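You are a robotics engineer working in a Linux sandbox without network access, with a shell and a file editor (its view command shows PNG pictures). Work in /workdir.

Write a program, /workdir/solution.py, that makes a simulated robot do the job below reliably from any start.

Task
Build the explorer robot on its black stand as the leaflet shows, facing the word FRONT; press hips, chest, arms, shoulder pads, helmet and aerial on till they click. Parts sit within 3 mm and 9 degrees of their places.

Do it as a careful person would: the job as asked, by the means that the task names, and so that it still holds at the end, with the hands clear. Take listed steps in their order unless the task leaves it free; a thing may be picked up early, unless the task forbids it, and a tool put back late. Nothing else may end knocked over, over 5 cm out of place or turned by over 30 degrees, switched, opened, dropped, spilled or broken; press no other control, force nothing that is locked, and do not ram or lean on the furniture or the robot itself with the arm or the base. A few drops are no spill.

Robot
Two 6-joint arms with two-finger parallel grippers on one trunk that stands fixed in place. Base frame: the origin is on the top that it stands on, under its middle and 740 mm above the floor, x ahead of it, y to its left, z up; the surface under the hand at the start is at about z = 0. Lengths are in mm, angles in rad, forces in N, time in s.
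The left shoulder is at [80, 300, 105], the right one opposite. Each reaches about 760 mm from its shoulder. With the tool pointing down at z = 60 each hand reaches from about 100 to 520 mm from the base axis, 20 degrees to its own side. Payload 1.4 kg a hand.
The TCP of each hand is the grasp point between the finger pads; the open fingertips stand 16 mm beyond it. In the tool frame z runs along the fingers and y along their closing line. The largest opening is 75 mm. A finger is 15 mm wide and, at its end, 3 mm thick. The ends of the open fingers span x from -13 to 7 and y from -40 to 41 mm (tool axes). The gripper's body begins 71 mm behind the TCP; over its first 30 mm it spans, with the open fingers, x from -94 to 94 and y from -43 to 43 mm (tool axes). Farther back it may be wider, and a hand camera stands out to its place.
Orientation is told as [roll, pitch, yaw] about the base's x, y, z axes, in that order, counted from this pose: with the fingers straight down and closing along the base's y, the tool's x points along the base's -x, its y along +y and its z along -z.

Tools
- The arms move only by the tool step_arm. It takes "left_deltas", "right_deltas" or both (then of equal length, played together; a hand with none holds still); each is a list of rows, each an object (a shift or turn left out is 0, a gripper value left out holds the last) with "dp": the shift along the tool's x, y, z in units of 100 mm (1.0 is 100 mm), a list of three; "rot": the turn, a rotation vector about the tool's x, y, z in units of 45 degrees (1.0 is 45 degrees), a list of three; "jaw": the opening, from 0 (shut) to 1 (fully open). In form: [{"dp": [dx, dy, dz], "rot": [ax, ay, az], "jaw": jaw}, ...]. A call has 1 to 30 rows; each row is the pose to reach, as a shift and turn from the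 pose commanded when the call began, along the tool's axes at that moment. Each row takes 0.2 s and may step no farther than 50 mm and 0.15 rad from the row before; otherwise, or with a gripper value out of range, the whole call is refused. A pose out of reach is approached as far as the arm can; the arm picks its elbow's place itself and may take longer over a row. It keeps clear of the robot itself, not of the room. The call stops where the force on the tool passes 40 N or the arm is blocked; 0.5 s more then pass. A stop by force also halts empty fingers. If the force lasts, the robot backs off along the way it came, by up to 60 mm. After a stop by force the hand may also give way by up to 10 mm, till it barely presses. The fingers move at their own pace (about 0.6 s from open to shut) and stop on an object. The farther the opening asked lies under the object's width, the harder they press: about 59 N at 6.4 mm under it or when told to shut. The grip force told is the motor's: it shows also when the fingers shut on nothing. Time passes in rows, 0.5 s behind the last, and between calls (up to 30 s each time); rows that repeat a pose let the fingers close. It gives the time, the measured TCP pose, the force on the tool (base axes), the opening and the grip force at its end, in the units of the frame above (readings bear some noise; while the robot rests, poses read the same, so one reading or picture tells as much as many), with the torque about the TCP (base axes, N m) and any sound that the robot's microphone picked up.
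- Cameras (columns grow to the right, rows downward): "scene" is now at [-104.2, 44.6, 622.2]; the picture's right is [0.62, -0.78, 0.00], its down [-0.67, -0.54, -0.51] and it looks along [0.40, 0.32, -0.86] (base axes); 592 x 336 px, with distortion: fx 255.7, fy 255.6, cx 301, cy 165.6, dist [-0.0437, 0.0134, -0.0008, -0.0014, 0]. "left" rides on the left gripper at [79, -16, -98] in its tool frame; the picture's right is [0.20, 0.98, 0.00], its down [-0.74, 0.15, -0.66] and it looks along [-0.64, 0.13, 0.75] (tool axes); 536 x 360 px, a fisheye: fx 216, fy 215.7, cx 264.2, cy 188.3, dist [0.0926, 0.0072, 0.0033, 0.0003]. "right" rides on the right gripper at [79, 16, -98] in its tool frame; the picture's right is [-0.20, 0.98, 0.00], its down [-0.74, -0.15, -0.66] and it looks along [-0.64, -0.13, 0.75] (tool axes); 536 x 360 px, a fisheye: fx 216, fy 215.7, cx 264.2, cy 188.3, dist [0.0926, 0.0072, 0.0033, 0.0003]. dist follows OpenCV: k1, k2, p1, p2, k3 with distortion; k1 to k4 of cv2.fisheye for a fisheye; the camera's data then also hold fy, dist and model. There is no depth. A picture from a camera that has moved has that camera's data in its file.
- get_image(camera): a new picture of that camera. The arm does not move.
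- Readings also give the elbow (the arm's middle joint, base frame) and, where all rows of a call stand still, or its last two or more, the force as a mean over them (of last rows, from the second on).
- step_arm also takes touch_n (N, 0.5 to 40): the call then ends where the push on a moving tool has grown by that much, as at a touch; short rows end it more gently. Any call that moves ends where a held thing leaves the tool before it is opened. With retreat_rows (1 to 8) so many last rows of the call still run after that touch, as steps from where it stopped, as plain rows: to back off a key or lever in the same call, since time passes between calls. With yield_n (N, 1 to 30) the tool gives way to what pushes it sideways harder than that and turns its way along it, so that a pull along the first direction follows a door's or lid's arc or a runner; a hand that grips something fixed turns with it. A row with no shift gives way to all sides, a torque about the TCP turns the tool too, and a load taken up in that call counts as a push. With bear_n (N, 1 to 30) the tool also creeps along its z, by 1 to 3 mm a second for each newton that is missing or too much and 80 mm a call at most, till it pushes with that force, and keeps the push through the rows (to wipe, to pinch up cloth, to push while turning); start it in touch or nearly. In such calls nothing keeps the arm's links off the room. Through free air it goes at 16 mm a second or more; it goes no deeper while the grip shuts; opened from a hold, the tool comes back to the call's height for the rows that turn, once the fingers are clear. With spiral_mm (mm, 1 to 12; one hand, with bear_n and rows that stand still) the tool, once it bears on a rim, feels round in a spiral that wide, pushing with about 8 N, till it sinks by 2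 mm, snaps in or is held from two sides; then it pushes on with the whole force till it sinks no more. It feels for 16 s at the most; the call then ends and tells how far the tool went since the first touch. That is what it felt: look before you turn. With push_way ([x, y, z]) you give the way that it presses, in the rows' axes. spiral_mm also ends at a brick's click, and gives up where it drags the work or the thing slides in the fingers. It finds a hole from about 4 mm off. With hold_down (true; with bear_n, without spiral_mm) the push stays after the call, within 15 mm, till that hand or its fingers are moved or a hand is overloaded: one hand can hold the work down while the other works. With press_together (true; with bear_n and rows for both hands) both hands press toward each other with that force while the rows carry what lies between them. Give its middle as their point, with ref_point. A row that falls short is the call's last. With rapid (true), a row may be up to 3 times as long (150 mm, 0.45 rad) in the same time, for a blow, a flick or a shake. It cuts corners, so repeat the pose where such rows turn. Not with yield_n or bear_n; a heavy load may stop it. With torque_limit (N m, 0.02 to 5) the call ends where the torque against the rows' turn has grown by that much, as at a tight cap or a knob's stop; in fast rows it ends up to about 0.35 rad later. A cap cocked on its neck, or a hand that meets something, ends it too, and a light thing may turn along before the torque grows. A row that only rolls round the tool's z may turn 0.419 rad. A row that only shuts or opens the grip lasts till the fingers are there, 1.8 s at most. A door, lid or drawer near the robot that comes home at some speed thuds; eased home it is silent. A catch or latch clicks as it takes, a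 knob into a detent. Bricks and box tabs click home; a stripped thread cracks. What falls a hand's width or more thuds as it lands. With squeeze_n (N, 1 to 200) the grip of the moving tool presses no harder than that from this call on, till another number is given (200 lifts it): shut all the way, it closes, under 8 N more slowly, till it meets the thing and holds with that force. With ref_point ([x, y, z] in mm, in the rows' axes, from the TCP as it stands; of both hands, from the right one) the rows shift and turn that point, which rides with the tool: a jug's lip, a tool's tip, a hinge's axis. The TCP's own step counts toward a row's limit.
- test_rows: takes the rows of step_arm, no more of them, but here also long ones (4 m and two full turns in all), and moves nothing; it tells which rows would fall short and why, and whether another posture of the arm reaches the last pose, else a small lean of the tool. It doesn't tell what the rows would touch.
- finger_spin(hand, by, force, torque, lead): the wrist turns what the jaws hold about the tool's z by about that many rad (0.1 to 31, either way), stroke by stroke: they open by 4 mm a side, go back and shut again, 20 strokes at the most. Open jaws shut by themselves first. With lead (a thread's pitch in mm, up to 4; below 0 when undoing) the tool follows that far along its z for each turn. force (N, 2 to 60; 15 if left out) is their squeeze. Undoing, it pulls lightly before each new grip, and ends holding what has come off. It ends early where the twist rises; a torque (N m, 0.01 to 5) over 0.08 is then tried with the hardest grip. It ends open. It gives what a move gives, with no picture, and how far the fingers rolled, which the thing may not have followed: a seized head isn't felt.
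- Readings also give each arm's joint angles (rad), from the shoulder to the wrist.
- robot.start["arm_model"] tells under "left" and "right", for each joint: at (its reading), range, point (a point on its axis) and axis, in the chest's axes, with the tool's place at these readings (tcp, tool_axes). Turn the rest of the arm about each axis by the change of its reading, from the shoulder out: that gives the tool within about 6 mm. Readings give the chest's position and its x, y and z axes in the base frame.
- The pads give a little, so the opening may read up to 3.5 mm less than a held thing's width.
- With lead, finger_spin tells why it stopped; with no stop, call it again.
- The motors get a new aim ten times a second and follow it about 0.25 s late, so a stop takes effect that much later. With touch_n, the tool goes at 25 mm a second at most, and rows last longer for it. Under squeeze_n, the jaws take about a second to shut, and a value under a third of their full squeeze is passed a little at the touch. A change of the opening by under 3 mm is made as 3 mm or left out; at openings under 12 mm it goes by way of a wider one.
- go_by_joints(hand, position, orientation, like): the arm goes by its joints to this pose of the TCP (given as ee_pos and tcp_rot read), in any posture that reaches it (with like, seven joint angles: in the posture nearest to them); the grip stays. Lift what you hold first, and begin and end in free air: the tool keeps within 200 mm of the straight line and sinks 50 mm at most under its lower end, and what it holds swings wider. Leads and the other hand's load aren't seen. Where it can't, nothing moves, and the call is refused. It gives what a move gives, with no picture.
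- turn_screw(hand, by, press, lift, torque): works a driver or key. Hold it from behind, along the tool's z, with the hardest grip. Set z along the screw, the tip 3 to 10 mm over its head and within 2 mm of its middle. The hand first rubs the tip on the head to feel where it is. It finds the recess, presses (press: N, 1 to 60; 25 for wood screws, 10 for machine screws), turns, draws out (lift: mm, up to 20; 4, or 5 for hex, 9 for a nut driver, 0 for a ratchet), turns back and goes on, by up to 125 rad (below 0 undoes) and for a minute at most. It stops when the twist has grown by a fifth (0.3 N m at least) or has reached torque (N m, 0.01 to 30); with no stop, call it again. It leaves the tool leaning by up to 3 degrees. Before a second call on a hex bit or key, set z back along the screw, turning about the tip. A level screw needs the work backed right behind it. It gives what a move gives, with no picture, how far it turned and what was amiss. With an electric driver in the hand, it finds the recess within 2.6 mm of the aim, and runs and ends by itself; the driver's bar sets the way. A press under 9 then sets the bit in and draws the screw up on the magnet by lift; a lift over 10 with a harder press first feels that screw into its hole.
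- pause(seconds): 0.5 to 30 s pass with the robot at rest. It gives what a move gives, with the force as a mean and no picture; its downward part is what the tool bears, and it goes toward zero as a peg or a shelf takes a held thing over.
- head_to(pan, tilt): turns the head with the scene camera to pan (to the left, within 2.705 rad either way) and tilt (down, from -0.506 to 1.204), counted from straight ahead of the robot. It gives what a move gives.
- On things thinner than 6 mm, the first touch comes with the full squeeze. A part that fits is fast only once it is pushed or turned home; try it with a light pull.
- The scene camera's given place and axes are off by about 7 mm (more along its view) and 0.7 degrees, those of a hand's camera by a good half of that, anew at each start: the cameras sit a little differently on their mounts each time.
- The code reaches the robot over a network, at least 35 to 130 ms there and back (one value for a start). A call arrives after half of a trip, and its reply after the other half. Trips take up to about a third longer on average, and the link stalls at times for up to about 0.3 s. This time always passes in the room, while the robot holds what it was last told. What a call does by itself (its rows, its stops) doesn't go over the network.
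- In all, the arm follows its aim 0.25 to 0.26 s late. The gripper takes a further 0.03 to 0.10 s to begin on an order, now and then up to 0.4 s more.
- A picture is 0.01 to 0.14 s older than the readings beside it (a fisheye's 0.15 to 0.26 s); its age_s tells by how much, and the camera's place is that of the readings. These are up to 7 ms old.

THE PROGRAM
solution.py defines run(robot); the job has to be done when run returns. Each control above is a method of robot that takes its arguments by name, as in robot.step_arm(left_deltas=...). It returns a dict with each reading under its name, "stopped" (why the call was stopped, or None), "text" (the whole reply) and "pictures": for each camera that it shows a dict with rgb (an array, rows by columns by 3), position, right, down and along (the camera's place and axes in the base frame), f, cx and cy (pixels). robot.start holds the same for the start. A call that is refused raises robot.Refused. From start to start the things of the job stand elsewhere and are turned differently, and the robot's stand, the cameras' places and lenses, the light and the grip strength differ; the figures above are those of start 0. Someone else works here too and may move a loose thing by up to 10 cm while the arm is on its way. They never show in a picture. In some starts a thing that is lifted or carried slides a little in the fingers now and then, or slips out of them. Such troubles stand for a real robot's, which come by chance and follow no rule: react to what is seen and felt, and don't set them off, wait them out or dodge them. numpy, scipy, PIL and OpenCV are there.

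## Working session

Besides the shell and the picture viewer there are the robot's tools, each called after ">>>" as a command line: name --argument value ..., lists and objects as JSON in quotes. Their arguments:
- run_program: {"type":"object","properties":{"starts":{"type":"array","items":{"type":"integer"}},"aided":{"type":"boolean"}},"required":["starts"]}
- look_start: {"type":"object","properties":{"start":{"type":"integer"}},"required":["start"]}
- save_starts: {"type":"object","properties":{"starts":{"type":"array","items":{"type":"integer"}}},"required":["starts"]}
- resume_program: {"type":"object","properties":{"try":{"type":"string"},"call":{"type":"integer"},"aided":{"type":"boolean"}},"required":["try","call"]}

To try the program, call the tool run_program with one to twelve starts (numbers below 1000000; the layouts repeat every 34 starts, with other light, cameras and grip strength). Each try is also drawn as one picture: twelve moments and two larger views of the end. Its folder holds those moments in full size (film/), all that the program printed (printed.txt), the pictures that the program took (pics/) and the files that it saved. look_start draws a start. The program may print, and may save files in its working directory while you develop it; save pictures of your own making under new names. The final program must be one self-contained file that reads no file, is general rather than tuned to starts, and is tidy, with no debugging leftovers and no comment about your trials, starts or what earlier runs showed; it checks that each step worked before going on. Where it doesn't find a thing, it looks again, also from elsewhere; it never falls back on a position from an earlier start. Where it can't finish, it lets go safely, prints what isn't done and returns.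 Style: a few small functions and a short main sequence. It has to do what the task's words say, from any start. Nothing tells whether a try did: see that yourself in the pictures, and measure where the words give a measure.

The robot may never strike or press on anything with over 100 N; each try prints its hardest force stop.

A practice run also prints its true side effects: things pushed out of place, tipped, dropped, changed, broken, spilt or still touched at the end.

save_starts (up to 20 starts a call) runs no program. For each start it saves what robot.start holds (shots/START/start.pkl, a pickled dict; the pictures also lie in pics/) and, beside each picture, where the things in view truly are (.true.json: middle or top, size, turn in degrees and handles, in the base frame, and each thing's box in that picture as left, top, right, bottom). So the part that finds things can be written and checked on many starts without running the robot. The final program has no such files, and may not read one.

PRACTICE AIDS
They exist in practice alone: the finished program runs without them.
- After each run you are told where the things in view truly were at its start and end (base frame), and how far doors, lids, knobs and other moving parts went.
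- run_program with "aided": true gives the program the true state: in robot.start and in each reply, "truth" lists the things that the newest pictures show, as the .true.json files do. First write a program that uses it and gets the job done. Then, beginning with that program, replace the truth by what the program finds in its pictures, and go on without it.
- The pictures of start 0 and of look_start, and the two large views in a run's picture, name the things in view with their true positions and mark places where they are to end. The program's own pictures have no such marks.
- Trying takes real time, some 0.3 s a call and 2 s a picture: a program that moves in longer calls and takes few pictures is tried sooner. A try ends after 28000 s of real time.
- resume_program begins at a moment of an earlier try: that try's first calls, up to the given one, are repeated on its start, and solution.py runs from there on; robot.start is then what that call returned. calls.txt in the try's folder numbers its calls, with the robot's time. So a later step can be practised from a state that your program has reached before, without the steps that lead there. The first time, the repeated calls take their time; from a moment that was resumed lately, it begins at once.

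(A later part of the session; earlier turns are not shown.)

```bash
cd /workdir && cat plan.py bench.py
```

```text
from arm import *


def distance(a, A, b, B, far):
    """The gap between two shapes, told up to far."""
    if np.linalg.norm(apply(A, a.middle) - apply(B, b.middle)) > a.radius + b.radius + far:
        return far
    for one, T, two, U in ((a, A, b, B), (b, B, a, A)):
        dots = apply(inv(U) @ T, one.dots)
        dots = dots[((dots > two.low - far) & (dots < two.high + far)).all(1)]
        if len(dots):
            far = min(far, two.gap(np.eye(4), dots).min())
    return far

def clearance(arm, q, width, obstacles, held=None, far=8.0, floor=0.0):
    """How near the arm at these joint angles, and what it holds (shape, pose in the tool), come to the table and the obstacles.

    From parts that are high up on the figure, all but the fingers have to keep some millimetres more."""
    T = arm.tool(q)
    balls, radii = links(q)
    balls = apply(arm.cal.trunk(), balls)
    bodies = lambda spare: [(gripper(round(width), spare), T), (wrist(spare), T)] + ([(held[0], T @ held[1])] if held else [])
    gap = min(far, *[apply(U, shape.points)[:, 2].min() + floor for shape, U in bodies(0)])
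    for other, V in obstacles:
        spare = 6 if V[2, 3] > 70 else 0
        if other is not BODY and (np.linalg.norm(balls - apply(V, other.middle), axis=1) - radii).min() < other.radius + far + spare:
            gap = min(gap, (other.gap(V, balls) - radii).min() - spare)
        for shape, U in bodies(spare):
            gap = min(gap, distance(shape, U, other, V, max(gap, 0)))
        if gap < 0:
            break
    return gap

def route(arm, goal, width, obstacles, held=None):
    """Corners of a free way in joint space from where the arm is to goal, or None."""
    ends = [(arm.tool(q), clearance(arm, q, width, obstacles, held, 20)) for q in (arm.q, goal)]

    def free(a, b):
        n = int(np.abs(b - a) @ SWEEP / 12.5) + 1
        for k in np.random.default_rng(0).permutation(n) + .5:
            q = a + (b - a) * k / n
            need = min([room] + [gap - 3 + caution * np.linalg.norm(difference(arm.tool(q), T) * [1, 1, 1, 100, 100, 100]) for T, gap in ends])
            if (need < room or k % 2 < 1) and clearance(arm, q, width, obstacles, held, need + .1) < need:
                return False
        return True

    rng = np.random.default_rng(1)
    about = lambda q, spread: np.clip(q + rng.normal(0, spread, 6), LIMITS[:, 0] + .06, LIMITS[:, 1] - .06)
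    for (room, caution), attempt in itertools.product(((20, .15), (11, .05)), range(100)):
        height = (0, 90, 130, 180, 240, 300, 360)[attempt] if attempt < 7 else rng.uniform(100, 380)
        way = [arm.q, raised(arm.q, height), raised(goal, height), goal]
        if attempt >= 7 and attempt % 3 == 0:
            way[1:3] = way[1:2] * rng.integers(2) + [about((way[1] + way[2]) / 2, .25)] + way[2:3] * rng.integers(2)
        elif attempt >= 7 and attempt % 3 == 1:
            way[2:3] = raised(beside := about(goal, .08), height), beside
        elif attempt >= 7:
            way[1:2] = (beside := about(arm.q, .08)), raised(beside, height)
        if all(free(a, b) for a, b in zip(way, way[1:])):
            for k in range(len(way) - 2, 0, -1):
                if free(way[k - 1], way[k + 1]):
                    del way[k]
            return way[1:]

class Grasp:
    """The tool's pose in a part's frame."""

    def __init__(self, kind, G, width, drawback):
        self.kind, self.G, self.width, self.drawback = kind, G, width, drawback

    @cached_property
    def fits(self):
        """Whether the hand keeps clear of the rest of the part; a flag's cloth may be turned aside a little."""
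        near = lambda shape: distance(shape, self.G, self.kind.shape, np.eye(4), 5)
        shut, ajar = (self.width + extra for extra in ((6, 16) if self.kind is FLAG else (1, 10)))
        return near(gripper(round(shut))) > -.2 and near(gripper(round(ajar))) > 2.5 and near(WRIST) > 4

@lru_cache(None)
def grasps(kind):
    found = []
    for point, axis, width, drawback in kind.grips:
        for y in (axis, -axis)[:1 if kind.round else 2]:
            for lean in np.radians(range(0, 360, 4)):
                z = turn(y * lean) @ (X if y[2] else -Z)
                for depth, cost in ((3, 0), (8, 1), (11.5, 5)):
                    G = pose(np.array([np.cross(y, z), y, z]).T, point - z * depth)
                    rise = max(0, 2.5 - apply(G, gripper(20).points[:16])[:, 2].min())
                    rise *= rise < 12 and z[2] < -.2
                    found.append(Grasp(kind, lifted(G, rise), width, drawback + cost + rise / 5))
    return found

def comfort(arm, poses):
    """How awkward each of these tool poses is for the arm and its camera."""
    q, up = ik(inv(arm.cal.trunk()) @ poses) - arm.cal.x[:6], poses[:, 2]
    lowest = (up[:, :3] @ np.vstack([gripper(20).points[:16], WRIST.points[:8]]).T).min(1) + up[:, 3]
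    lean, room = np.degrees(np.arctan2(-up[:, 0], -up[:, 2])), margin(q)
    cost = ((lean - 30) / 20) ** 2 + 6 * np.abs(up[:, 1]) + 3 * np.maximum(0, 1 - room / .3) + 6 * np.maximum(0, q[:, 2] - 2.4)
    cost += np.maximum(0, 55 - up @ LENS[:, 3]) / 10 + (q[:, 5] / 1.6) ** 2 + 2 * np.maximum(0, 2.5 - lowest)
    possible = (room > .06) & (lowest > 0) & (up[:, 2] < -.2) & (np.abs(up[:, 1]) < .5) & (up[:, 0] < .8)
    return np.where(possible, cost + arm.dislike(poses), np.inf)

def way_out(arm, T, width, obstacles, need, length=40):
    """A pose to which the open hand can draw back straight from T, or None."""
    back = -T[:3, 2]
    for way in (back, unit(back + [0, 0, 1]), np.array([0, 0, 1.]), unit(back * [1, 1, .2])):
        end = pose(p=way * length) @ T
        path = [arm.joints(U) for U in between(T, end, 14)]
        if all(margin(q) > .04 and clearance(arm, q, width, obstacles, far=need + .1, floor=2) > need for q in path):
            return end

def way_clear(arm, obstacles):
    """Joint angles a short way off, in the direction in which the hand gets clear of things best."""
    J = jac(arm.q) * np.array([1, 1, 1, 60, 60, 60])[:, None]
    ways = unit(np.random.default_rng(0).normal(size=(120, 6)) * [1, 1, 1, .3, .3, .3]) * 35
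    ends = np.clip(arm.q + ways @ J @ np.linalg.inv(J.T @ J + 100 * np.eye(6)), LIMITS[:, 0] + .04, LIMITS[:, 1] - .04)
    return max(ends, key=lambda end: sum(clearance(arm, q, arm.width, obstacles, far=15) for q in np.linspace(arm.q, end, 5)[1:]))
from plan import *

def about_base(azimuth, radius, z, pitch, twist=0, roll=0):
    return pose(tool(azimuth, pitch, roll) @ rz(np.radians(twist)), rz(np.radians(azimuth)) @ [radius, 0, 0] + [60, 300, z])

# Tool poses about the arm's base from which its camera sees the whole work area.
SURVEY = np.array([(8, 290, 185, 14, 0, 0), (-12, 250, 185, 12, 10, 0), (-38, 240, 185, 12, -10, 8), (-62, 300, 170, 10, 15, -8),
                   (-72, 190, 140, 0, 0, 0), (-45, 140, 130, 0, -20, 0), (-5, 150, 135, 0, -30, 10), (28, 250, 180, 12, -25, 0),
                   (34, 400, 180, 20, -30, -10), (22, 480, 195, 34, 0, 0), (6, 440, 200, 30, 15, 8), (-20, 360, 205, 22, 45, 0)])

@dataclass
class Seat:
    """A part's place on the thing that takes it."""
    kind: Kind
    support: Thing
    offset: tuple
    entry: float
    click: bool
    facing: Thing
    yaw: float = 0.0

    def turned(self, step):
        """This seat; for the flag, whose rod fits any way round, then also turned more and more, by so many degrees."""
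        return [replace(self, yaw=np.radians(a)) for a in (sorted(range(-180, 180, step), key=abs) if self.kind is FLAG else [0])]

    def at(self, height=0.0):
        """The part's pose so high above its place; within the play of its peg it faces as the stand does."""
        T = self.support.pose @ pose(p=self.offset)
        return lifted(T @ pose(rz(np.clip(difference(self.facing.pose, T)[5], -.07, .07) + self.yaw)), height)

    def height_of(self, thing):
        """How high above this place a thing is that has started on its peg or in its hole; else None."""
        x, y, z = apply(inv(self.at()) @ thing.pose, self.kind.mouth) - self.kind.mouth
        return z if thing.kind is self.kind and thing.upright and np.hypot(x, y) < 5 and -15 < z < self.entry - 3 else None

class Bench:
    """What stands where, and the arm's ways between it."""

    def __init__(self, robot):
        self.arm, self.dice = Arm(robot), np.random.default_rng(0)
        self.things, self.built, self.held, self.in_hand, self.stale = [], [], None, None, False

    def all(self, kind):
        return [t for t in self.things if t.kind is kind]

    def loose(self):
        return [t for t in self.things if t.kind.grips and t not in self.built and t is not self.held]

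    def on_table(self, thing):
        return apply(thing.pose, thing.shape.points)[:, 2].min() < 2.5

    def seat(self):
        """The place of the next part, or of the last when all are on."""
        kind, support, *fit = STEPS[min(len(self.built), len(STEPS) - 1)]
        stand = self.all(STAND)[0]
        return Seat(kind, stand if support is None else self.built[support], *fit, stand)

    def bearing(self, point):
        """Azimuth (degrees) and distance of a point from the arm's base."""
        x, y, _ = apply(inv(self.arm.cal.trunk()), point) - BASE
        return np.degrees(np.arctan2(y, x)), np.hypot(x, y)

    def obstacles(self, *but):
        things = [(t.shape, t.pose) for t in self.things if t not in but and t is not self.held]
        trunk = self.arm.cal.trunk()
        return things + [(OTHER_HAND, trunk @ read_pose(self.arm.reply, "right")), (BODY, trunk)]

    def near(self, thing, pics):
        return in_the_way(self.obstacles(thing), thing.shape, thing.pose, pics)

    def way(self, T, opening=None):
        """Corners of a free way to a tool pose, or None."""
        arm, load = self.arm, self.held and (self.held.shape, self.in_hand)
        arm.fix = np.eye(4)
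        return route(arm, arm.joints(T), max(arm.width, opening or 0), self.obstacles(), load) if margin(arm.joints(T)) > 0 else None

    def travel(self, T, opening=None):
        arm, way = self.arm, self.way(T, opening)
        if way is None:
            raise Trouble("no free way")
        path = []
        for a, b in zip([arm.q] + way, way):
            n = int(np.abs(b - a) @ SWEEP / 45) + 1
            path += [a + (b - a) * k / n for k in range(1, n + 1)]
        arm.follow(path, opening)
        if arm.strays():
            note("  STRAYS", arm.q - arm.aim)
            arm.take_over()
            arm.follow(way[-1:])

    def look(self):
        """A picture; where it shows bare table in a thing's place, the bench is marked for a new survey."""
        pic = self.arm.look()
        for thing in self.loose():
            uv, _, _, area = pixels_over(pic, thing.shape, thing.pose, 200)
            if len(uv) * area > 200 and np.median(likeness(sample(pic.tints, uv)[:, None], np.array([MAT, WOOD]), 1).max(1)) > .6:
                note("  gone?", thing.kind.name, len(uv) * area)
                self.stale = True
        return pic

    def first_survey(self):
        """Calibrates the arm on the mat, and finds the things."""
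        arm, pics = self.arm, []
        arm.follow([raised(arm.q, height) for height in (140, 160, 180)], rest=0)
        for k, place in enumerate(SURVEY):
            with suppress(Trouble):
                arm.follow([ik(about_base(*place))], (50, 25, 8, 35, 75)[k % 5])
                pics.append(arm.snap())
        self.take_stock(arm.calibrate(pics), False)

    def survey(self, pics, anew=None):
        """Looks over the work area again, from other places than before, adding to these pictures. One kind may be sought anew."""
        arm, places = self.arm, SURVEY + np.eye(6)[0] * sum(self.bearing(stand.middle)[0] + 8 for stand in self.all(STAND))
        nearer = lambda place: np.linalg.norm(about_base(*place)[:3, 3] - arm.tool()[:3, 3])
        for place in np.roll(places, -np.argmin([nearer(place) for place in places]), 0):
            for _ in range(12):
                T = arm.cal.trunk() @ about_base(*place + self.dice.uniform(-1, 1, 6) * [10, 50, 25, 8, 25, 10])
                q = arm.joints(T)
                if margin(q) > .05 and clearance(arm, q, OPEN, self.obstacles(), far=31) > 30:
                    with suppress(Trouble):
                        self.travel(T, self.dice.choice([5, 40, OPEN]))
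                        pics.append(arm.look())
                    break
        self.things = [t for t in self.things if t.kind is not anew or t in self.built]
        self.take_stock(pics, True)

    def take_stock(self, pics, fallen, doubted=()):
        """Keeps the things that the pictures still show in their places (all but the doubted, if some are), and looks for the others."""
        if not pics:
            raise Trouble("there is no free place to look from")
        self.stale, was, stood = False, self.things, [t.pose for t in self.all(STAND)]
        self.things = list(self.built)
        scene = Scene(pics, self.obstacles())
        for thing in was:
            if thing not in self.built and thing not in doubted and (doubted or thing.kind is LEAFLET or scene.confirms(thing, was)):
                self.things.append(scene.add(thing))
        self.things += [] if self.all(STAND) else scene.find([STAND], 80, 6) or [t for t in was if t.kind is STAND]
        if not self.all(STAND):
            return
        stand, seat = self.all(STAND)[0], self.seat()
        if stood:
            self.carry_along(stand, stood[0])
        self.things += [] if self.all(LEAFLET) else scene.find_leaflet(stand)
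        if fallen and not doubted and seat.kind in self.missing():
            self.things += scene.find_among(seat.kind, [seat.at(height) for height in np.arange(0, seat.entry, 3)])
        self.things += scene.find([kind for kind in self.missing() if kind not in (LEAFLET, FLAG, LANTERN)], fallen=fallen)
        for rack, kind in itertools.product(self.all(RACK), [kind for kind in (FLAG, LANTERN) if kind in self.missing()]):
            self.things += scene.find_among(kind, [rack.pose @ pose(p=hole) for hole in RACK_HOLES])
        if fallen:
            self.things += scene.find([kind for kind in self.missing() if kind.grips], 16, 12, True)
        for thing in self.loose():
            if thing.upright and thing not in was:
                period = 2 * np.pi / thing.kind.turns
                thing.pose = thing.pose @ pose(rz(period * np.rint(difference(stand.pose, thing.pose)[5] / period)))
        note("found", len(self.things), "missing", [kind.name for kind in self.missing()], [(t.kind.name, *t.pose[:2, 3].round().tolist(), t.pose[2, :3].round(1).tolist()) for t in self.things if fallen and t not in was])

    def carry_along(self, stand, stood):
        """If the stand has been moved from where it stood, what is built on it has gone with it."""
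        stand.pose = stand.pose @ pose(rz(np.pi * (stand.pose[:3, 0] @ stood[:3, 0] < 0)))
        if np.linalg.norm(difference(stand.pose, stood) * [1, 1, 1, 50, 50, 50]) > 5:
            for thing in self.built:
                thing.pose = stand.pose @ inv(stood) @ thing.pose

    def missing(self):
        kinds = [STAND, LEAFLET, RACK] + [step[0] for step in STEPS]
        for thing in self.things:
            kinds.remove(thing.kind)
        return kinds
```

```bash
cd /workdir && cat planner.py
```

```text
from bench import *

HOUSING = np.vstack([WRIST.dots[::3], WRIST.points, gripper(20).points[-8:]])
Plan = namedtuple("Plan", "cost first last width opening before ending goal rest")
Pinch = namedtuple("Pinch", "cost first last opening before")

def cheapest_chain(costs, tilts):
    """Costs are by pose (the start, the end, then any places on the table) and grasp. Gives the cost of the best way
    from start to end, and its pairs of pose and grasp. If there are places, it leads over one to three of them.

    Places come in groups of tilts: a thing that is let go at any of them drops back into the first."""
    to_go, layers, ways = costs[1], [], []
    for _ in range(3 if len(costs) > 2 else 1):
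        if len(costs) > 2:
            leaving = np.repeat(costs[2::tilts] + to_go, tilts, 0)
            arriving = costs[2:] + leaving.min(1)[:, None] + 10 + 4 * (np.arange(len(leaving)) % tilts > 0)[:, None]
            layers.insert(0, (arriving.argmin(0), leaving.argmin(1)))
            to_go = arriving.min(0)
        k = (costs[0] + to_go).argmin()
        total, way = costs[0, k] + to_go[k], [(0, k)]
        for place_of, grasp_from in layers:
            n = place_of[k]
            way += [(n + 2, k), (n - n % tilts + 2, grasp_from[n])]
            k = grasp_from[n]
        ways.append((total, way + [(1, k)]))
    return min(ways)

def pinch_quality(poses, skin, halves):
    """For tool poses: how unsure a pinch is, and the middle and width of the skin that it catches within half its opening.

    It is sure where the fingers touch the part well inside their edges, right opposite each other, and nowhere while open."""
    (tip, back, front, *_), R = FINGER[0], np.float32(poses[:, :3, :3].transpose(2, 0, 1))
    x, y, z = R @ np.float32(skin.T) - (R * np.float32(poses[:, :3, 3])).sum(-1, keepdims=True)
    depth = np.minimum(np.minimum(tip - z, front - x), (x - back + .95 * (tip - z)) / 1.38)
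    caught = (depth > 0) & (z > -25) & (np.abs(y) < halves[:, None])
    low, high = np.where(caught, y, OPEN).min(1), np.where(caught, y, -OPEN).max(1)
    sides = [caught & (np.abs(y - end[:, None]) < 1.8) for end in (low, high)]
    shallow = sum(np.maximum(0, 8 - (depth * side).max(1)) for side in sides)
    skew = np.hypot(*[np.subtract(*[(v * side).sum(1) / (side.sum(1) + .01) for side in sides]) for v in (x, z)]) / (np.abs(high - low) + 5)
    outside = np.maximum(y - high[:, None], low[:, None] - y)
    grazed = (np.minimum(depth + 3, 16 + .2 * (tip - z) - outside) * (outside > 7)).max(1).clip(0, 6)
    sound = (caught.sum(1) > 10) & (np.maximum(high, -low) < halves - 2)
    return np.where(sound, 1.3 * shallow + 8 * skew + 1.5 * grazed, 30), (low + high) / 2, high - low

def pinch_poses(skin, azimuth, radius, dice, count=100000):
    """Tool poses, turned every way that keeps the hand off the table, whose fingertips reach just past a point of a part's skin."""
    slant, steepest = np.interp(radius, (500, 750), (100, 40)), np.interp(radius, (500, 750), (20, -45))
    poses, angles = np.tile(np.eye(4), (count, 1, 1)), dice.uniform((azimuth - slant, -78, -115), (azimuth + slant, steepest, 115), (count, 3))
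    poses[:, :3, :3] = Rot.from_euler("ZYZ", angles, degrees=True).as_matrix() @ DOWN
    poses[:, :3, 3] = dice.choice(skin, count) - poses[:, :3, :3] @ (FINGERTIP - 7 * Z)
    return poses[(poses[:, 2, :3] @ HOUSING[::4].T).min(1) + poses[:, 2, 3] > 2]

def within_reach(arm, poses):
    """The tool poses, drawn back as far as the arm's reach asks."""
    back = np.zeros_like(poses)
    back[:, :2, 3] = -unit(poses[:, :2, 2])
    for step in (24, 12, 6, 3, 1.5, .75, .4):
        beyond = margin(ik(inv(arm.cal.trunk()) @ (poses + (step - .4) * back)) - arm.cal.x[:6]) < .065
        poses = poses + beyond[:, None, None] * step * back
    return poses

class Planner(Bench):
    """Chooses grasps, and places on the table where a part can be gripped anew."""
    known_pinches = {}

    def access(self, thing, at, G, width):
        """How the open hand gets at a thing that stands at a pose: cost, opening and the pose that it comes from."""
        others, T = self.obstacles(thing), at @ G
        q = self.arm.joints(T)
        for extra, need, cost in ((26, 5, 0), (16, 3, 1), (10, 1.5, 4)):
            opening = min(width + extra, OPEN)
            if margin(q) > .04 and clearance(self.arm, q, opening, others, floor=need + 1.5, far=need + .1) > need:
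                before = way_out(self.arm, T, opening, others + [(thing.shape, at)], 1.4)
                if before is not None:
                    return cost, opening, before

    def release(self, thing, seat, G, width):
        """How far above its seat a part held thus has to be let go: cost and height."""
        others = self.obstacles(thing)
        free = lambda h: min(clearance(self.arm, self.arm.joints(seat.at(h) @ G), w, others, far=6) for w in (width, width + 8))
        poses = [seat.at() @ G, seat.at(seat.entry + 10) @ G, seat.at(seat.entry + 10) @ seat.kind.lean @ G]
        if comfort(self.arm, np.array(poses)).max() == np.inf or free(seat.entry) < 2:
            return None
        for height in range(0, 1 if seat.click else min(53, int(seat.entry) - 6), 4):
            gap = free(height)
            if gap > (4 if height > 8 else 1.5) and way_out(self.arm, seat.at(height) @ G, width + 8, others, 1.4) is not None:
                return height / 15 + (6 - gap) + (20 - self.headroom(seat, G)) / 3, height

    def headroom(self, seat, G):
        """How high the arm can hover over a peg or hole with a part held thus."""
        return next((h for h in (20, 15) if margin(self.arm.joints(seat.at(seat.entry + h) @ seat.kind.lean @ G)) > .05), 10)

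    def choose(self, thing, end, finish, limit, places=(), tilts=1):
        """The first move of the best way that brings a thing to the pose end, where finish(G, width) has to agree to the grasp."""
        holds, spins, poses = grasps(thing.kind), thing.kind.spins, [thing.pose, end, *places]
        plain = np.array([g.G for g in holds])
        costs = np.array([[comfort(self.arm, T @ S @ plain) for S in spins] for T in poses], np.float32)
        costs += [g.drawback / 2 for g in holds]
        costs[1] *= 2 if places else 1
        least, found = costs.min(1), {}
        while len(found) < 4000:
            total, way = cheapest_chain(least, tilts)
            way = [(n, costs[n, :, k].argmin(), k) for n, k in way]
            unchecked = [link for link in way[-1:] + way if link not in found]
            if total > limit:
                return None
            if not unchecked:
                (_, i, k), (n, j, _) = way[:2]
                return Plan(total, spins[i] @ plain[k], spins[j] @ plain[k], holds[k].width, *found[way[0]][1:], found[way[1]][1],
                            poses[n], poses[way[2][0] if places else n])
            n, i, k = link = unchecked[0]
            G, width = spins[i] @ plain[k], holds[k].width
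            found[link] = holds[k].fits and (finish(G, width) if n == 1 else self.access(thing, poses[n], G, width))
            extra = (found[link][0] - (1 if places else .2)) * (2 if places and n == 1 else 1) if found[link] else np.inf
            costs[link if holds[k].fits else (..., k)] += extra
            least[:, k] = costs[:, :, k].min(1)

    def plan_mount(self, thing, seat, limit=50):
        """A flag that cannot well be mounted the right way round is mounted as nearly so as can be."""
        plans = (self.choose(thing, way.at(way.entry), partial(self.release, thing, way), bound)
                 for bound in ((14, limit) if seat.kind is FLAG else (limit,)) for way in seat.turned(15) if self.nears(thing, way))
        return next(filter(None, plans), None)

    def nears(self, thing, seat):
        """Whether a flag that is in its fist would face better in this seat than it does now."""
        return not seat.yaw or seat.height_of(thing) is None or abs(seat.yaw) + .1 < abs(difference(thing.pose, self.seat().at())[5])

    def plan_lift(self, thing, limit):
        return self.choose(thing, thing.pose, lambda G, width: (0, 0), limit)

    def plan_move(self, thing, goal):
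        return self.choose(thing, goal, lambda G, width: self.access(thing, goal, G, width), 50)

    def plan_regrasp(self, thing, limit=120):
        """The move to a place on the table from which the thing will be easier to mount."""
        later, places = self.imagined(self.turn_of(thing), thing), self.places(thing)
        tasks = [(thing, seat.at(seat.entry), partial(later.release, thing, seat), limit) for seat in later.seat().turned(45) if places]
        plan = next(filter(None, (self.choose(*task, places) for task in tasks)), None)
        if plan or thing.upright or not places:
            return plan
        across = [unit(np.cross(Z, T[:3, 3] - BASE)) for T in places]
        return self.choose(*tasks[0], [U for T, axis in zip(places, across) for U in (T, thing.kind.tilted(T, axis), thing.kind.tilted(T, -axis))], 3)

    def spots(self, thing):
        """A few free places in front of the arm, the roomiest and handiest first."""
        trunk, found, spots = self.arm.cal.trunk(), [], []
        for radius, azimuth in itertools.product(range(170, 460, 35), range(-45, 44, 8)):
            p = apply(trunk, about_base(azimuth, radius, 0, 0)[:3, 3]) * [1, 1, 0]
            column = p + [[0, 0, z] for z in (5, 30, 60, 120, 160)]
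            room = min(shape.gap(T, column).min() for shape, T in self.obstacles(thing)) - thing.shape.radius
            if room > 8:
                found.append((min(room, 90) / 15 - abs(radius - 270) / 60 - abs(azimuth) / 20, tuple(p)))
        for _, spot in sorted(found, reverse=True):
            if all(np.linalg.norm(np.subtract(spot, other)) > 60 for other in spots):
                spots.append(spot)
        return spots[:4]

    def places(self, thing):
        """Poses in which the thing could be set down; one that stands is kept standing."""
        kind, spots = thing.kind, self.spots(thing)
        rests = [T for T, lean in kind.rests if (lean > .15 if T[2, 2] > .99 else lean > .11 and not thing.upright)][:2 if kind is FLAG else 8]
        return [pose(rz(yaw), spot) @ pose(p=-apply(T, kind.shape.middle) * [1, 1, 0]) @ T for spot in spots for T in rests
                for yaw in np.radians(np.arange(0, 360 / (kind.turns if T[2, 2] > .99 else 1), 20))]

    def imagined(self, steps, thing, alone=False):
        """The bench as it will be when so many steps are done; if alone, without loose parts but this thing."""
        twin = copy.copy(self)
        twin.things, twin.built = list(self.things), list(self.built)
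        while len(twin.built) < steps:
            part = Thing(twin.seat().kind, twin.seat().at())
            used = [t for t in twin.loose() if t.kind is part.kind and t is not thing][:1]
            twin.things = [t for t in twin.things if t not in used] + [part]
            twin.built.append(part)
        twin.things = [t for t in twin.things if not alone or t is thing or t not in twin.loose()]
        return twin

    def turn_of(self, thing):
        return next(k for k in range(len(self.built), len(STEPS)) if STEPS[k][0] is thing.kind)

    def radius(self, thing):
        return self.bearing(thing.middle)[1]

    def way_to(self, thing, limit=14):
        """A grasp that lifts the thing, or else a pinch that draws it nearer or out of a tight spot."""
        return self.plan_lift(thing, limit) or (self.radius(thing) > 450 or limit > 14) and self.pinch(thing, limit)

    def strain(self, poses):
        """A cost for tool poses that stretch the arm, or bring the hand's housing near the table or the leaflet."""
        q = ik(inv(self.arm.cal.trunk()) @ poses) - self.arm.cal.x[:6]
        housing = np.swapaxes(poses[:, :3, :3] @ HOUSING.T + poses[:, :3, 3:], 1, 2)
        room = np.min([housing[..., 2] + 2] + [t.shape.gap(t.pose, housing) for t in self.all(LEAFLET)], (0, 2))
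        costs = 3 * np.abs(q[:, 4] - np.pi / 2) + 10 * np.maximum(0, .65 - q[:, 2]) + np.maximum(0, 12 - room) / 5 + np.maximum(0, 6 - room)
        return np.where((margin(q) > .06) & (room > 2), costs, np.inf)

    def rate_pinches(self, thing, poses, halves):
        """Centres pinches on what they catch. Gives their poses, widths and costs; a good one also works if it comes high, low or short."""
        arm, skin, azimuth = self.arm, apply(thing.pose, thing.kind.skin), self.bearing(thing.middle)[0]
        poses = within_reach(arm, poses)
        poses[:, :3, 3] += pinch_quality(poses, skin, halves)[1][:, None] * poses[:, :3, 1]
        poses = within_reach(arm, poses)
        quality, middle, widths = pinch_quality(poses, skin, halves)
        worst = np.max([pinch_quality(poses, skin + error, halves)[0] for error in (3 * Z, -3 * Z, rz(np.radians(azimuth)) @ X * 3)], 0)
        tilts = np.abs(poses[:, 2, 1])
        finger = poses[:, 2] @ [*FINGERTIP, 1] - (widths / 2 + 12) * tilts
        costs = (quality + worst) / 2 + (2 + widths / 10) * tilts + np.maximum(0, 9 - finger) / 2 + self.strain(poses)
        return poses, widths, np.where((np.abs(middle) < 2.5) & (finger > 4) & (widths < OPEN - 20) & (quality < 30), costs, np.inf)

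    def pinches(self, thing):
        """Cost, tool pose and opening of many pinches of a thing; each is bettered by small random changes."""
        dice = np.random.default_rng(0)
        poses = pinch_poses(apply(thing.pose, thing.kind.skin), *self.bearing(thing.middle), dice)
        poses = poses[margin(ik(inv(self.arm.cal.trunk()) @ poses) - self.arm.cal.x[:6]) > 0][:2000]
        halves = dice.choice([12, 18, OPEN / 2], len(poses))
        poses, widths, costs = self.rate_pinches(thing, poses, halves)
        for count, spread in zip(np.geomspace(600, 150, 30).astype(int), np.linspace(1, .2, 30)):
            poses, widths, costs, halves = (values[np.argsort(costs)[:count]] for values in (poses, widths, costs, halves))
            changes = dice.normal(0, spread, (len(poses), 6)) * [3, 3, 3, .07, .07, .07]
            tried = self.rate_pinches(thing, np.reshape([moved(T, d, apply(T, FINGERTIP)) for T, d in zip(poses, changes)], (-1, 4, 4)), halves)
            better = tried[2] < costs
            poses[better], widths[better], costs[better] = (values[better] for values in tried)
        return list(zip(costs, poses, widths + 20))

    def pinch(self, thing, limit):
        """The best free pinch; the plan's last pose is where the tool draws the thing to."""
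        arm, far, key = self.arm, self.radius(thing) > 450, b"".join(t.pose.tobytes() for t in [thing, *self.all(LEAFLET)])
        if key not in self.known_pinches:
            self.known_pinches[key] = self.pinches(thing)
        free = lambda q, opening, others, need: margin(q) > .05 and clearance(arm, q, opening, others, far=need + .1, floor=need - 2) > need
        options = [(cost + arm.dislike(T[None])[0] / 2, T, opening) for cost, T, opening in self.known_pinches[key] if cost < limit]
        for cost, T, opening in sorted(options, key=lambda option: option[0]):
            if free(arm.joints(T), opening, self.obstacles(), 2):
                back = unit((T[:3, 0] * T[2, 2] ** 4 - T[:3, 2] + (BASE - thing.middle) / 600 * far) * [1, 1, 0])
                way = between(T, pose(p=(140 if far else 85) * back) @ T, 14.1)
                way = list(itertools.takewhile(lambda U: free(arm.joints(lifted(U, 5)), opening, self.obstacles(thing), 4), way))
                before = way_out(arm, T, opening, self.obstacles(), 2)
                if before is not None and len(way) > 4:
                    return Pinch(cost, inv(thing.pose) @ T, inv(thing.pose) @ way[-2], opening, before)

    def stroke(self, thing, rake, T, back, G, width):
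        """How far a rake that is held thus and laid behind a thing at T can draw it back: cost and shift."""
        arm, hand = self.arm, T @ G
        free = lambda U, load, floor, *but: (margin(q := arm.joints(U)) > .05
                                             and clearance(arm, q, width, self.obstacles(*but), load, 4.1, floor) > 4)
        loads = (rake.shape, inv(G)), (thing.shape, inv(hand) @ pose(p=-8 * back) @ thing.pose)
        if all(free(lifted(hand, height), loads[0], 0, rake) for height in (0, 20, 35)):
            drawn = lambda shift: all(free(pose(p=shift) @ hand, load, floor, rake, thing) for load, floor in zip(loads, (0, 9)))
            shifts = list(itertools.takewhile(drawn, np.outer(range(20, 221, 20), back)))
            if len(shifts) > 6:
                return (11 - len(shifts)) / 2, shifts[-2]

    def plan_rake(self, thing, rake):
        """A grasp of an arm of the figure with which, tilted outward, its forearm gets behind a far thing; or a move towards such a grasp."""
        azimuth, hook = self.bearing(thing.middle)[0], np.mean(rake.shape.solids[3][1], 0) + 8 * Y
        plain, tasks = np.array([g.G for g in grasps(rake.kind)]), []
        for slant, roll, tilt, side in itertools.product((0, -12, 12), range(-24, 25, 12), (45, 55, 65, 75), (0, np.pi)):
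            R = Rot.from_euler("ZXY", (azimuth + slant, roll, -tilt), degrees=True).as_matrix() @ rz(side)
            back = rz(np.radians(azimuth + slant)) @ -X
            T = pose(R, thing.middle - 40 * back - R @ hook)
            T = lifted(T, 6 - apply(T, rake.shape.points)[:, 2].min())
            if apply(T, hook)[2] < 28:
                tasks.append((comfort(self.arm, T @ plain).min(), len(tasks), T, partial(self.stroke, thing, rake, T, back)))
        for places in ((), self.places(rake)):
            plans = [self.choose(rake, T, stroke, 2 * cost + 25 if places else cost + 15, places) for cost, _, T, stroke in sorted(tasks)[:12] if cost < np.inf]
            if any(plans):
                return min(filter(None, plans), key=lambda plan: plan.cost)

    def blocker(self, thing):
        """The nearest loose part that keeps the hand from a thing."""
        plan = self.imagined(len(self.built), thing, True).way_to(thing, 25)
        poses = [thing.pose @ plan.first, thing.pose @ plan.last, plan.before] if plan else []
        blockers = [t for t in self.loose() if t is not thing
                    and any(clearance(self.arm, self.arm.joints(T), plan.opening, [(t.shape, t.pose)], floor=20) < 6 for T in poses)]
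        return min(blockers, key=self.radius, default=None)

    def plan_nudge(self, thing):
        """If only the leaflet keeps the hand from a thing: the tool poses that slide its end back by 4 cm, and where it then stands."""
        arm, alone = self.arm, self.imagined(len(self.built), thing, True)
        for leaflet in self.all(LEAFLET):
            if leaflet.shape.gap(leaflet.pose, thing.middle) > 150 or alone.way_to(thing):
                return None
            side = np.sign(apply(inv(leaflet.pose), thing.middle)[0])
            goal = spun(leaflet.pose, side * .14, apply(leaflet.pose, -side * 90 * X))
            alone.things[alone.things.index(leaflet)] = Thing(LEAFLET, goal)
            for x, z, slant, lean in itertools.product((190, 160, 130), (25, 50, 80), (-15, -30, 0), (40, 25, 10)) if alone.way_to(thing) else ():
                spot = np.array([side * x, .53 * z - 96, z])
                R = tool(self.bearing(apply(goal, spot))[0] + slant, lean)
                before = lambda board, gap: pose(R, apply(board, spot - gap * Y) - R @ FINGERTIP)
                if all(margin(q := arm.joints(before(board, 20))) > .1 and clearance(arm, q, 1, self.obstacles(leaflet) + [(leaflet.shape, board)]) > 6
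                       for board in (leaflet.pose, goal)):
                    return before(leaflet.pose, 20), before(goal, 0), goal
```

```bash
cd /workdir && sed -n 1,290p job.py
```

```text
from planner import *

class Handler(Planner):
    """Picking parts up, putting them down, and bringing them within easy reach."""
    nudged = False

    def measure(self, thing, span=6):
        """Fits a thing that stands about where it is thought to, or has tipped over there, in a new picture; tells if it is there."""
        pic, was = self.look(), thing.pose
        others = self.near(thing, [pic])
        views = [View(pic, others)]
        quality = settle_any_way(thing, views, others, span)
        if quality < .16 and self.on_table(thing):
            twin, better = match([thing.kind], thing.middle, views, others, 12, True)
            note("  other rest", quality, better, twin and twin.pose[2, :3])
            if better > max(1.6 * quality, .12):
                thing.pose, quality = twin.pose, better
        note("  seen", thing.kind.name, quality, difference(thing.pose, was) * [1, 1, 1, 57, 57, 57])
        if thing.kind in (FLAG, LANTERN) and thing.upright:
            self.fit_rod(thing, pic, others)
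        if thing.kind.round:
            thing.pose = thing.pose @ pose(rz(rotvec(inv(thing.pose) @ was)[2]))
        thing.pose = thing.pose if quality > .025 else was
        return quality > .025

    def fit_rod(self, thing, pic, others):
        """A rod that stands has its foot in a hole of the rack or in a fist; the picture then tells how it leans."""
        holes = [self.seat().at()[:3, 3]]
        for rack in self.all(RACK):
            holes += list(apply(refine(rack.shape, rack.pose, [pic], np.diag([.3, .3, 1e4, 1e7, 1e7, 1e3]))[0], RACK_HOLES))
        for hole in holes:
            if np.linalg.norm(hole - thing.pose[:3, 3]) < 9:
                T = search(thing.shape, pose(thing.pose[:3, :3], hole), [pic], np.eye(6)[3:5], (.08, .08), others, hole)
                T, share, _ = refine(thing.shape, T, [pic], np.diag([5, 5, 20, 300, 300, 3]), others)
                note("  rod", share, difference(T, thing.pose) * [1, 1, 1, 57, 57, 57], T[:3, 3] - hole, T[:3, 2])
                thing.pose = T

    def approach(self, thing, planner):
        """Brings the open hand before a thing and measures it from there, till the plan holds for where it truly is."""
        for _ in range(3):
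            plan, was = planner(), thing.pose
            if not plan:
                raise Trouble(f"there is no way to grip the {thing.kind.name}")
            note("  plan", plan.cost, "w", plan.width, "lean", np.degrees(np.arctan2(-plan.before[2, 0], -plan.before[2, 2])))
            self.doing = [was @ plan.first]
            self.travel(plan.before, plan.opening)
            if not self.measure(thing) or self.stale:
                raise Trouble(f"the {thing.kind.name} or a part near it is not where it was")
            if np.abs(difference(thing.pose, was) / [5, 5, 5, .15, .15, .15]).max() < 1:
                return plan
        raise Trouble(f"the {thing.kind.name} cannot be measured")

    def grip(self, thing, planner):
        arm, plan = self.arm, self.approach(thing, planner)
        self.doing = [thing.pose @ plan.first, plan.goal @ plan.last]
        arm.reach(self.doing[0])
        if thing.kind is FLAG:
            arm.jaw(plan.width - 7, 5)
        arm.jaw(plan.width - 7)
        if not arm.holds() or abs(arm.width + 1 - plan.width) > 3.5:
            raise Trouble(f"the grip on the {thing.kind.name} is wrong")
        pic = self.look()
        was, y = thing.pose, unit(pic.tool[:3, 1] * [1, 1, 0])
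        info, ahead = thing.freedom.copy(), np.cross(y, Z)
        info[:3, :3] += 8 * np.outer(ahead, ahead)
        thing.pose = pose(p=y * ((pic.tool - was @ plan.first)[:3, 3] @ y)) @ was
        others = self.near(thing, [pic])
        if thing.kind is FLAG:
            face(thing, [View(pic, others)], 48)
        thing.pose, share, _ = refine(thing.shape, thing.pose, [pic], info, others)
        self.held, self.in_hand = thing, inv(pic.tool) @ thing.pose @ plan.first @ inv(plan.last)
        note("  gripped", arm.width - plan.width, "share", share, "in hand", difference(self.in_hand, inv(plan.last)) * [1, 1, 1, 57, 57, 57])
        return plan

    def lift(self):
        self.arm.rise(45 if self.held.pose[2, 3] > 2 and self.held.upright else 25)

    def fit_held(self, pic, free=True):
        """Measures anew where the held part lies in the hand; while it hangs free, it may have slid down or swung between the fingers."""
        shape, T = self.held.shape, pic.tool @ self.in_hand
        self.held.pose, others, hinge = T, self.near(self.held, [pic]), pic.tool[:3, 1]
        grip, ray = inv(self.in_hand)[:3, 3], unit(pic.tool[:3, 3] - pic.pose[:3, 3])
        firm = np.diag([1, 1, 1, 1e5, 1e5, 1e5])
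        firm[:3, :3] += (1.5 if free else 200) * np.outer(ray, ray)
        loose = firm.copy()
        loose[:3, :3] += 200 * np.outer(ray, ray)
        loose[3:, 3:] -= (1e5 - 50) * np.outer(hinge, hinge)
        U, share, count = refine(shape, T, [pic], firm, others, grip)
        if free:
            V = search(shape, T, [pic], np.array([np.r_[np.cross(ray, hinge), 0 * Z], np.r_[0 * Z, hinge]]), (10, .25), others, pic.tool[:3, 3], 12)
            V, better, edges = refine(shape, V, [pic], loose, others, grip)
            if better > 1.45 * share and edges > 50:
                note("  SLID", share, better, count, edges, difference(V, T) * [1, 1, 1, 57, 57, 57])
                U, share = V, better
        self.held.pose, self.in_hand = U, inv(pic.tool) @ U
        pic.blockers = pic.blockers + [(shape, U)]
        if share < .08 and count > 50 and free:
            raise Trouble(f"the {self.held.kind.name} has shifted in the hand")
        note("  H", share, count)

    def let_go(self, T, opening):
        arm, thing = self.arm, self.held
        thing.pose, self.held = T, None
        arm.send([arm.aim] * 2, opening)
        self.draw_back(thing)

    def draw_back(self, *touched):
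        arm = self.arm
        for need in (1.4, 0, -2):
            out = way_out(arm, arm.tool(), arm.width, self.obstacles(*touched * (need < 1)), need)
            if out is not None:
                return arm.slide(out)
        arm.follow(np.linspace(arm.q, way_clear(arm, self.obstacles()), 6)[1:])

    def put_down(self, goal, opening, rest):
        self.arm.slide(lifted(goal, -1.5) @ inv(self.in_hand), 4)
        self.let_go(rest, opening)

    def move(self, thing, goal, rest):
        plan = self.grip(thing, lambda: self.plan_move(thing, goal))
        self.lift()
        self.travel(lifted(goal, 18) @ inv(self.in_hand))
        self.fit_held(self.look())
        self.put_down(goal, plan.ending, rest)
        if not self.measure(thing):
            raise Trouble(f"the {thing.kind.name} does not stand where it was put")

    def set_aside(self):
        """Puts the held part down wherever that is easiest."""
        thing, G = self.held, inv(self.in_hand)
        places = self.places(thing) or self.places(Thing(thing.kind, pose(rx(1))))
        places = np.reshape([T @ S for T in places for S in thing.kind.spins], (-1, 4, 4))
        costs = comfort(self.arm, places @ G)
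        places = [places[k] for k in np.argsort(costs)[:60] if costs[k] < np.inf]
        for spot, lean in itertools.product(self.spots(thing), (30, 45, 15, 60)):
            T = pose(tool(self.bearing(np.array(spot))[0], lean), spot) @ self.in_hand
            places.append(lifted(T, -apply(T, thing.shape.points)[:, 2].min()))
        for place in places:
            access = self.access(thing, place, G, self.arm.width)
            if access and self.way(lifted(place, 18) @ G):
                self.travel(lifted(place, 18) @ G)
                return self.put_down(place, access[1], place)
        raise Trouble(f"there is no place for the {thing.kind.name}")

    def inspect(self, thing):
        """Finds a thing anew from near by; gives it as it now is."""
        kind, was = thing.kind, set(self.things) - {thing}
        self.take_stock(self.look_at(thing.middle), True, [thing])
        found = [t for t in self.all(kind) if t not in was]
        if not found:
            raise Trouble(f"the {kind.name} is not where it was")
        return found[0]

    def drag(self, thing):
        """Draws a thing nearer by a pinch, and finds it again."""
        arm, thing = self.arm, self.inspect(thing)
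        plan = self.pinch(thing, 25)
        if not plan:
            raise Trouble(f"the {thing.kind.name} is out of reach")
        first, last = self.doing = thing.pose @ plan.first, thing.pose @ plan.last
        self.travel(plan.before, plan.opening)
        self.look()
        if self.stale:
            raise Trouble(f"the {thing.kind.name} or a part near it is not where it was")
        arm.creep(first)
        note("  crept", apply(arm.tool(), FINGERTIP) - apply(first, FINGERTIP))
        arm.jaw(0, 5)
        note("  pinch", thing.kind.name, plan.cost, "tilt", first[2, 1], "tip z", apply(first, FINGERTIP)[2], plan.opening - 20, arm.width, "by", np.linalg.norm((last - first)[:3, 3]),
             "miss", apply(arm.tool(), FINGERTIP) - apply(first, FINGERTIP))
        if arm.width > 1.5:
            with suppress(Trouble):
                arm.jaw(0, 15)
                arm.follow([arm.q - [0, .015, 0, 0, 0, 0]])
                arm.slide(lifted(last, 10))
                arm.slide(last)
            note("  carried", arm.width, arm.reply["left_gripper_force"], apply(arm.tool(), FINGERTIP) - apply(last, FINGERTIP))
            thing.pose = arm.tool() @ inv(plan.first)
        else:
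            arm.shunned.append(first)
        arm.jaw(plan.opening)
        self.draw_back(thing)
        self.inspect(thing)

    def rake(self, thing, rake):
        """Draws a thing in from the edge of the hand's reach with a loose arm of the figure. Tells if anything was moved."""
        arm = self.arm
        if not self.plan_rake(thing, rake):
            return False
        thing = self.inspect(thing)
        plan = self.plan_rake(thing, rake)
        if plan and plan.goal[2, 2] > .97:
            self.move(rake, plan.goal, plan.rest)
        elif plan:
            plan = self.grip(rake, lambda: plan)
            self.lift()
            self.travel(lifted(plan.goal, 35) @ plan.last)
            self.fit_held(self.look())
            if self.stale:
                raise Trouble(f"the {thing.kind.name} or a part near it is not where it was")
            arm.creep(plan.goal @ plan.last)
            note("  laid", plan.cost, difference(arm.tool() @ self.in_hand, plan.goal) * [1, 1, 1, 57, 57, 57], plan.ending)
            arm.slide(pose(p=plan.ending) @ plan.goal @ plan.last, 6)
            note("  drawn", difference(arm.tool() @ self.in_hand, plan.goal) * [1, 1, 1, 57, 57, 57])
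            thing.pose = pose(p=plan.ending - 10 * unit(plan.ending)) @ thing.pose
            for height in (3, 45):
                arm.slide(pose(p=plan.ending - 15 * unit(plan.ending) + height * Z) @ plan.goal @ plan.last)
            self.fit_held(self.look())
            self.set_aside()
            self.inspect(thing)
        return bool(plan)

    def hidden(self, T, place):
        """The share of a place and its surroundings that the fingers or things hide from the camera of the tool at T."""
        eye = (T @ LENS)[:3, 3]
        rays = place + np.vstack([0 * Z, 18 * np.eye(3), -18 * np.eye(3)]) - eye
        nearest = np.min([shape.cast(U, eye, unit(rays))[0] for shape, U in [(gripper(OPEN), T), *self.obstacles()[:-1]]], 0)
        return np.mean(nearest < np.linalg.norm(place - eye) - 35)

    def look_at(self, place):
        """Two pictures of a place, from the left and from the right."""
        arm, (azimuth, radius), pics = self.arm, self.bearing(place), []
        for side in (-1, 1):
            poses = [arm.cal.trunk() @ about_base(azimuth + side * shift, max(min(radius, 660) - back, 130), place[2] + up, lean)
                     for shift, back, up, lean in self.dice.uniform((4, 0, 20, 0), (14, 130, 170, 45), (400, 4))]
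            poses = [T for T in poses if margin(arm.joints(T)) > .1 and unit(apply(inv(T @ LENS), place))[2] > .85]
            free = (T for T in sorted(poses, key=lambda T: self.hidden(T, place) + np.linalg.norm((T @ LENS)[:3, 3] - place) / 1000)
                    if clearance(arm, arm.joints(T), OPEN, self.obstacles(), far=26) > 25)
            for T in itertools.islice(free, 4):
                if self.way(T, OPEN):
                    self.travel(T, OPEN)
                    pics.append(self.look())
                    break
        return pics

    def nudge(self, start, end, goal):
        """Slides the leaflet's end back with the shut fingers. It is done only once, so that the leaflet stays near its place."""
        self.travel(start, 0)
        self.look()
        self.nudged, self.all(LEAFLET)[0].pose = True, goal
        self.arm.slide(end, 5)
        self.arm.slide(start)
        self.survey([], LEAFLET)

    def fetch(self, thing, limit=120, depth=0):
        """One move that helps to get a thing to a handy place: its own, or that of a thing in the way. Tells if there was one."""
        for rake in self.all(LEFT_ARM) if thing.kind is HELMET and self.radius(thing) > 665 and len(self.built) <= 10 else ():
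            raked = self.rake(thing, rake)
            if raked or len(self.built) < 10:
                return raked
        plan = self.way_to(thing)
        push = not (plan or self.nudged) and self.plan_nudge(thing)
        if push:
            self.nudge(*push)
            return True
        blocker = None if plan or depth > 2 else self.blocker(thing)
        if blocker and self.fetch(blocker, depth=depth + 1):
            return True
        plan = plan or self.way_to(thing, 25) or self.plan_lift(thing, 45)
        if isinstance(plan, Plan):
            plan = self.plan_regrasp(thing, limit) or not thing.upright and limit > 100 and self.pinch(thing, 25)
        if isinstance(plan, Pinch):
            self.drag(thing)
        elif plan:
            self.move(thing, plan.goal, plan.rest)
        return bool(plan)

    def look_ahead(self):
        """Once the legs are on, fetches the far parts before the growing figure stands in the arm's way."""
        step = len(self.built)
        for kind, *_ in STEPS[step + 1:] if step > 5 else ():
            for _ in range(8):
                far = [t for t in self.loose() if t.kind is kind and self.radius(t) > 470 and (
                    self.turn_of(t) > 9 and (step > 8 or self.way_to(t, 10)) or not self.imagined(step + 1, t, True).way_to(t, 10))]
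                if not (far and self.fetch(far[0])):
                    break

# Where a part is set down to find its peg or hole, try by try: ahead of and beside the measured place.
LANDINGS = [(0, 0), (0, 0), (2.5, 0), (0, -1.3), (0, 1.3), (-3, 0), (5, 0), (3, -1.4), (3, 1.4), (0, -2.7), (0, 2.7), (-3, -1.4), (-3, 1.4), (-6, 0)]

class Job(Handler):
    """Mounting the parts, step by step."""
    mended = given_up = 0  # pops that have been seen to, and clicks that would not come

    def level(self, seat):
        """Where the held part's mouth is, from its place on the figure."""
        return apply(inv(seat.at()) @ self.arm.tool() @ self.in_hand, seat.kind.mouth) - seat.kind.mouth

    def sight(self, seat, free=True):
        """Measures the held part and the part that takes it in one picture; where little of that shows, the whole figure."""
        pic, parts, place = self.look(), [seat.support], seat.support.pose
```

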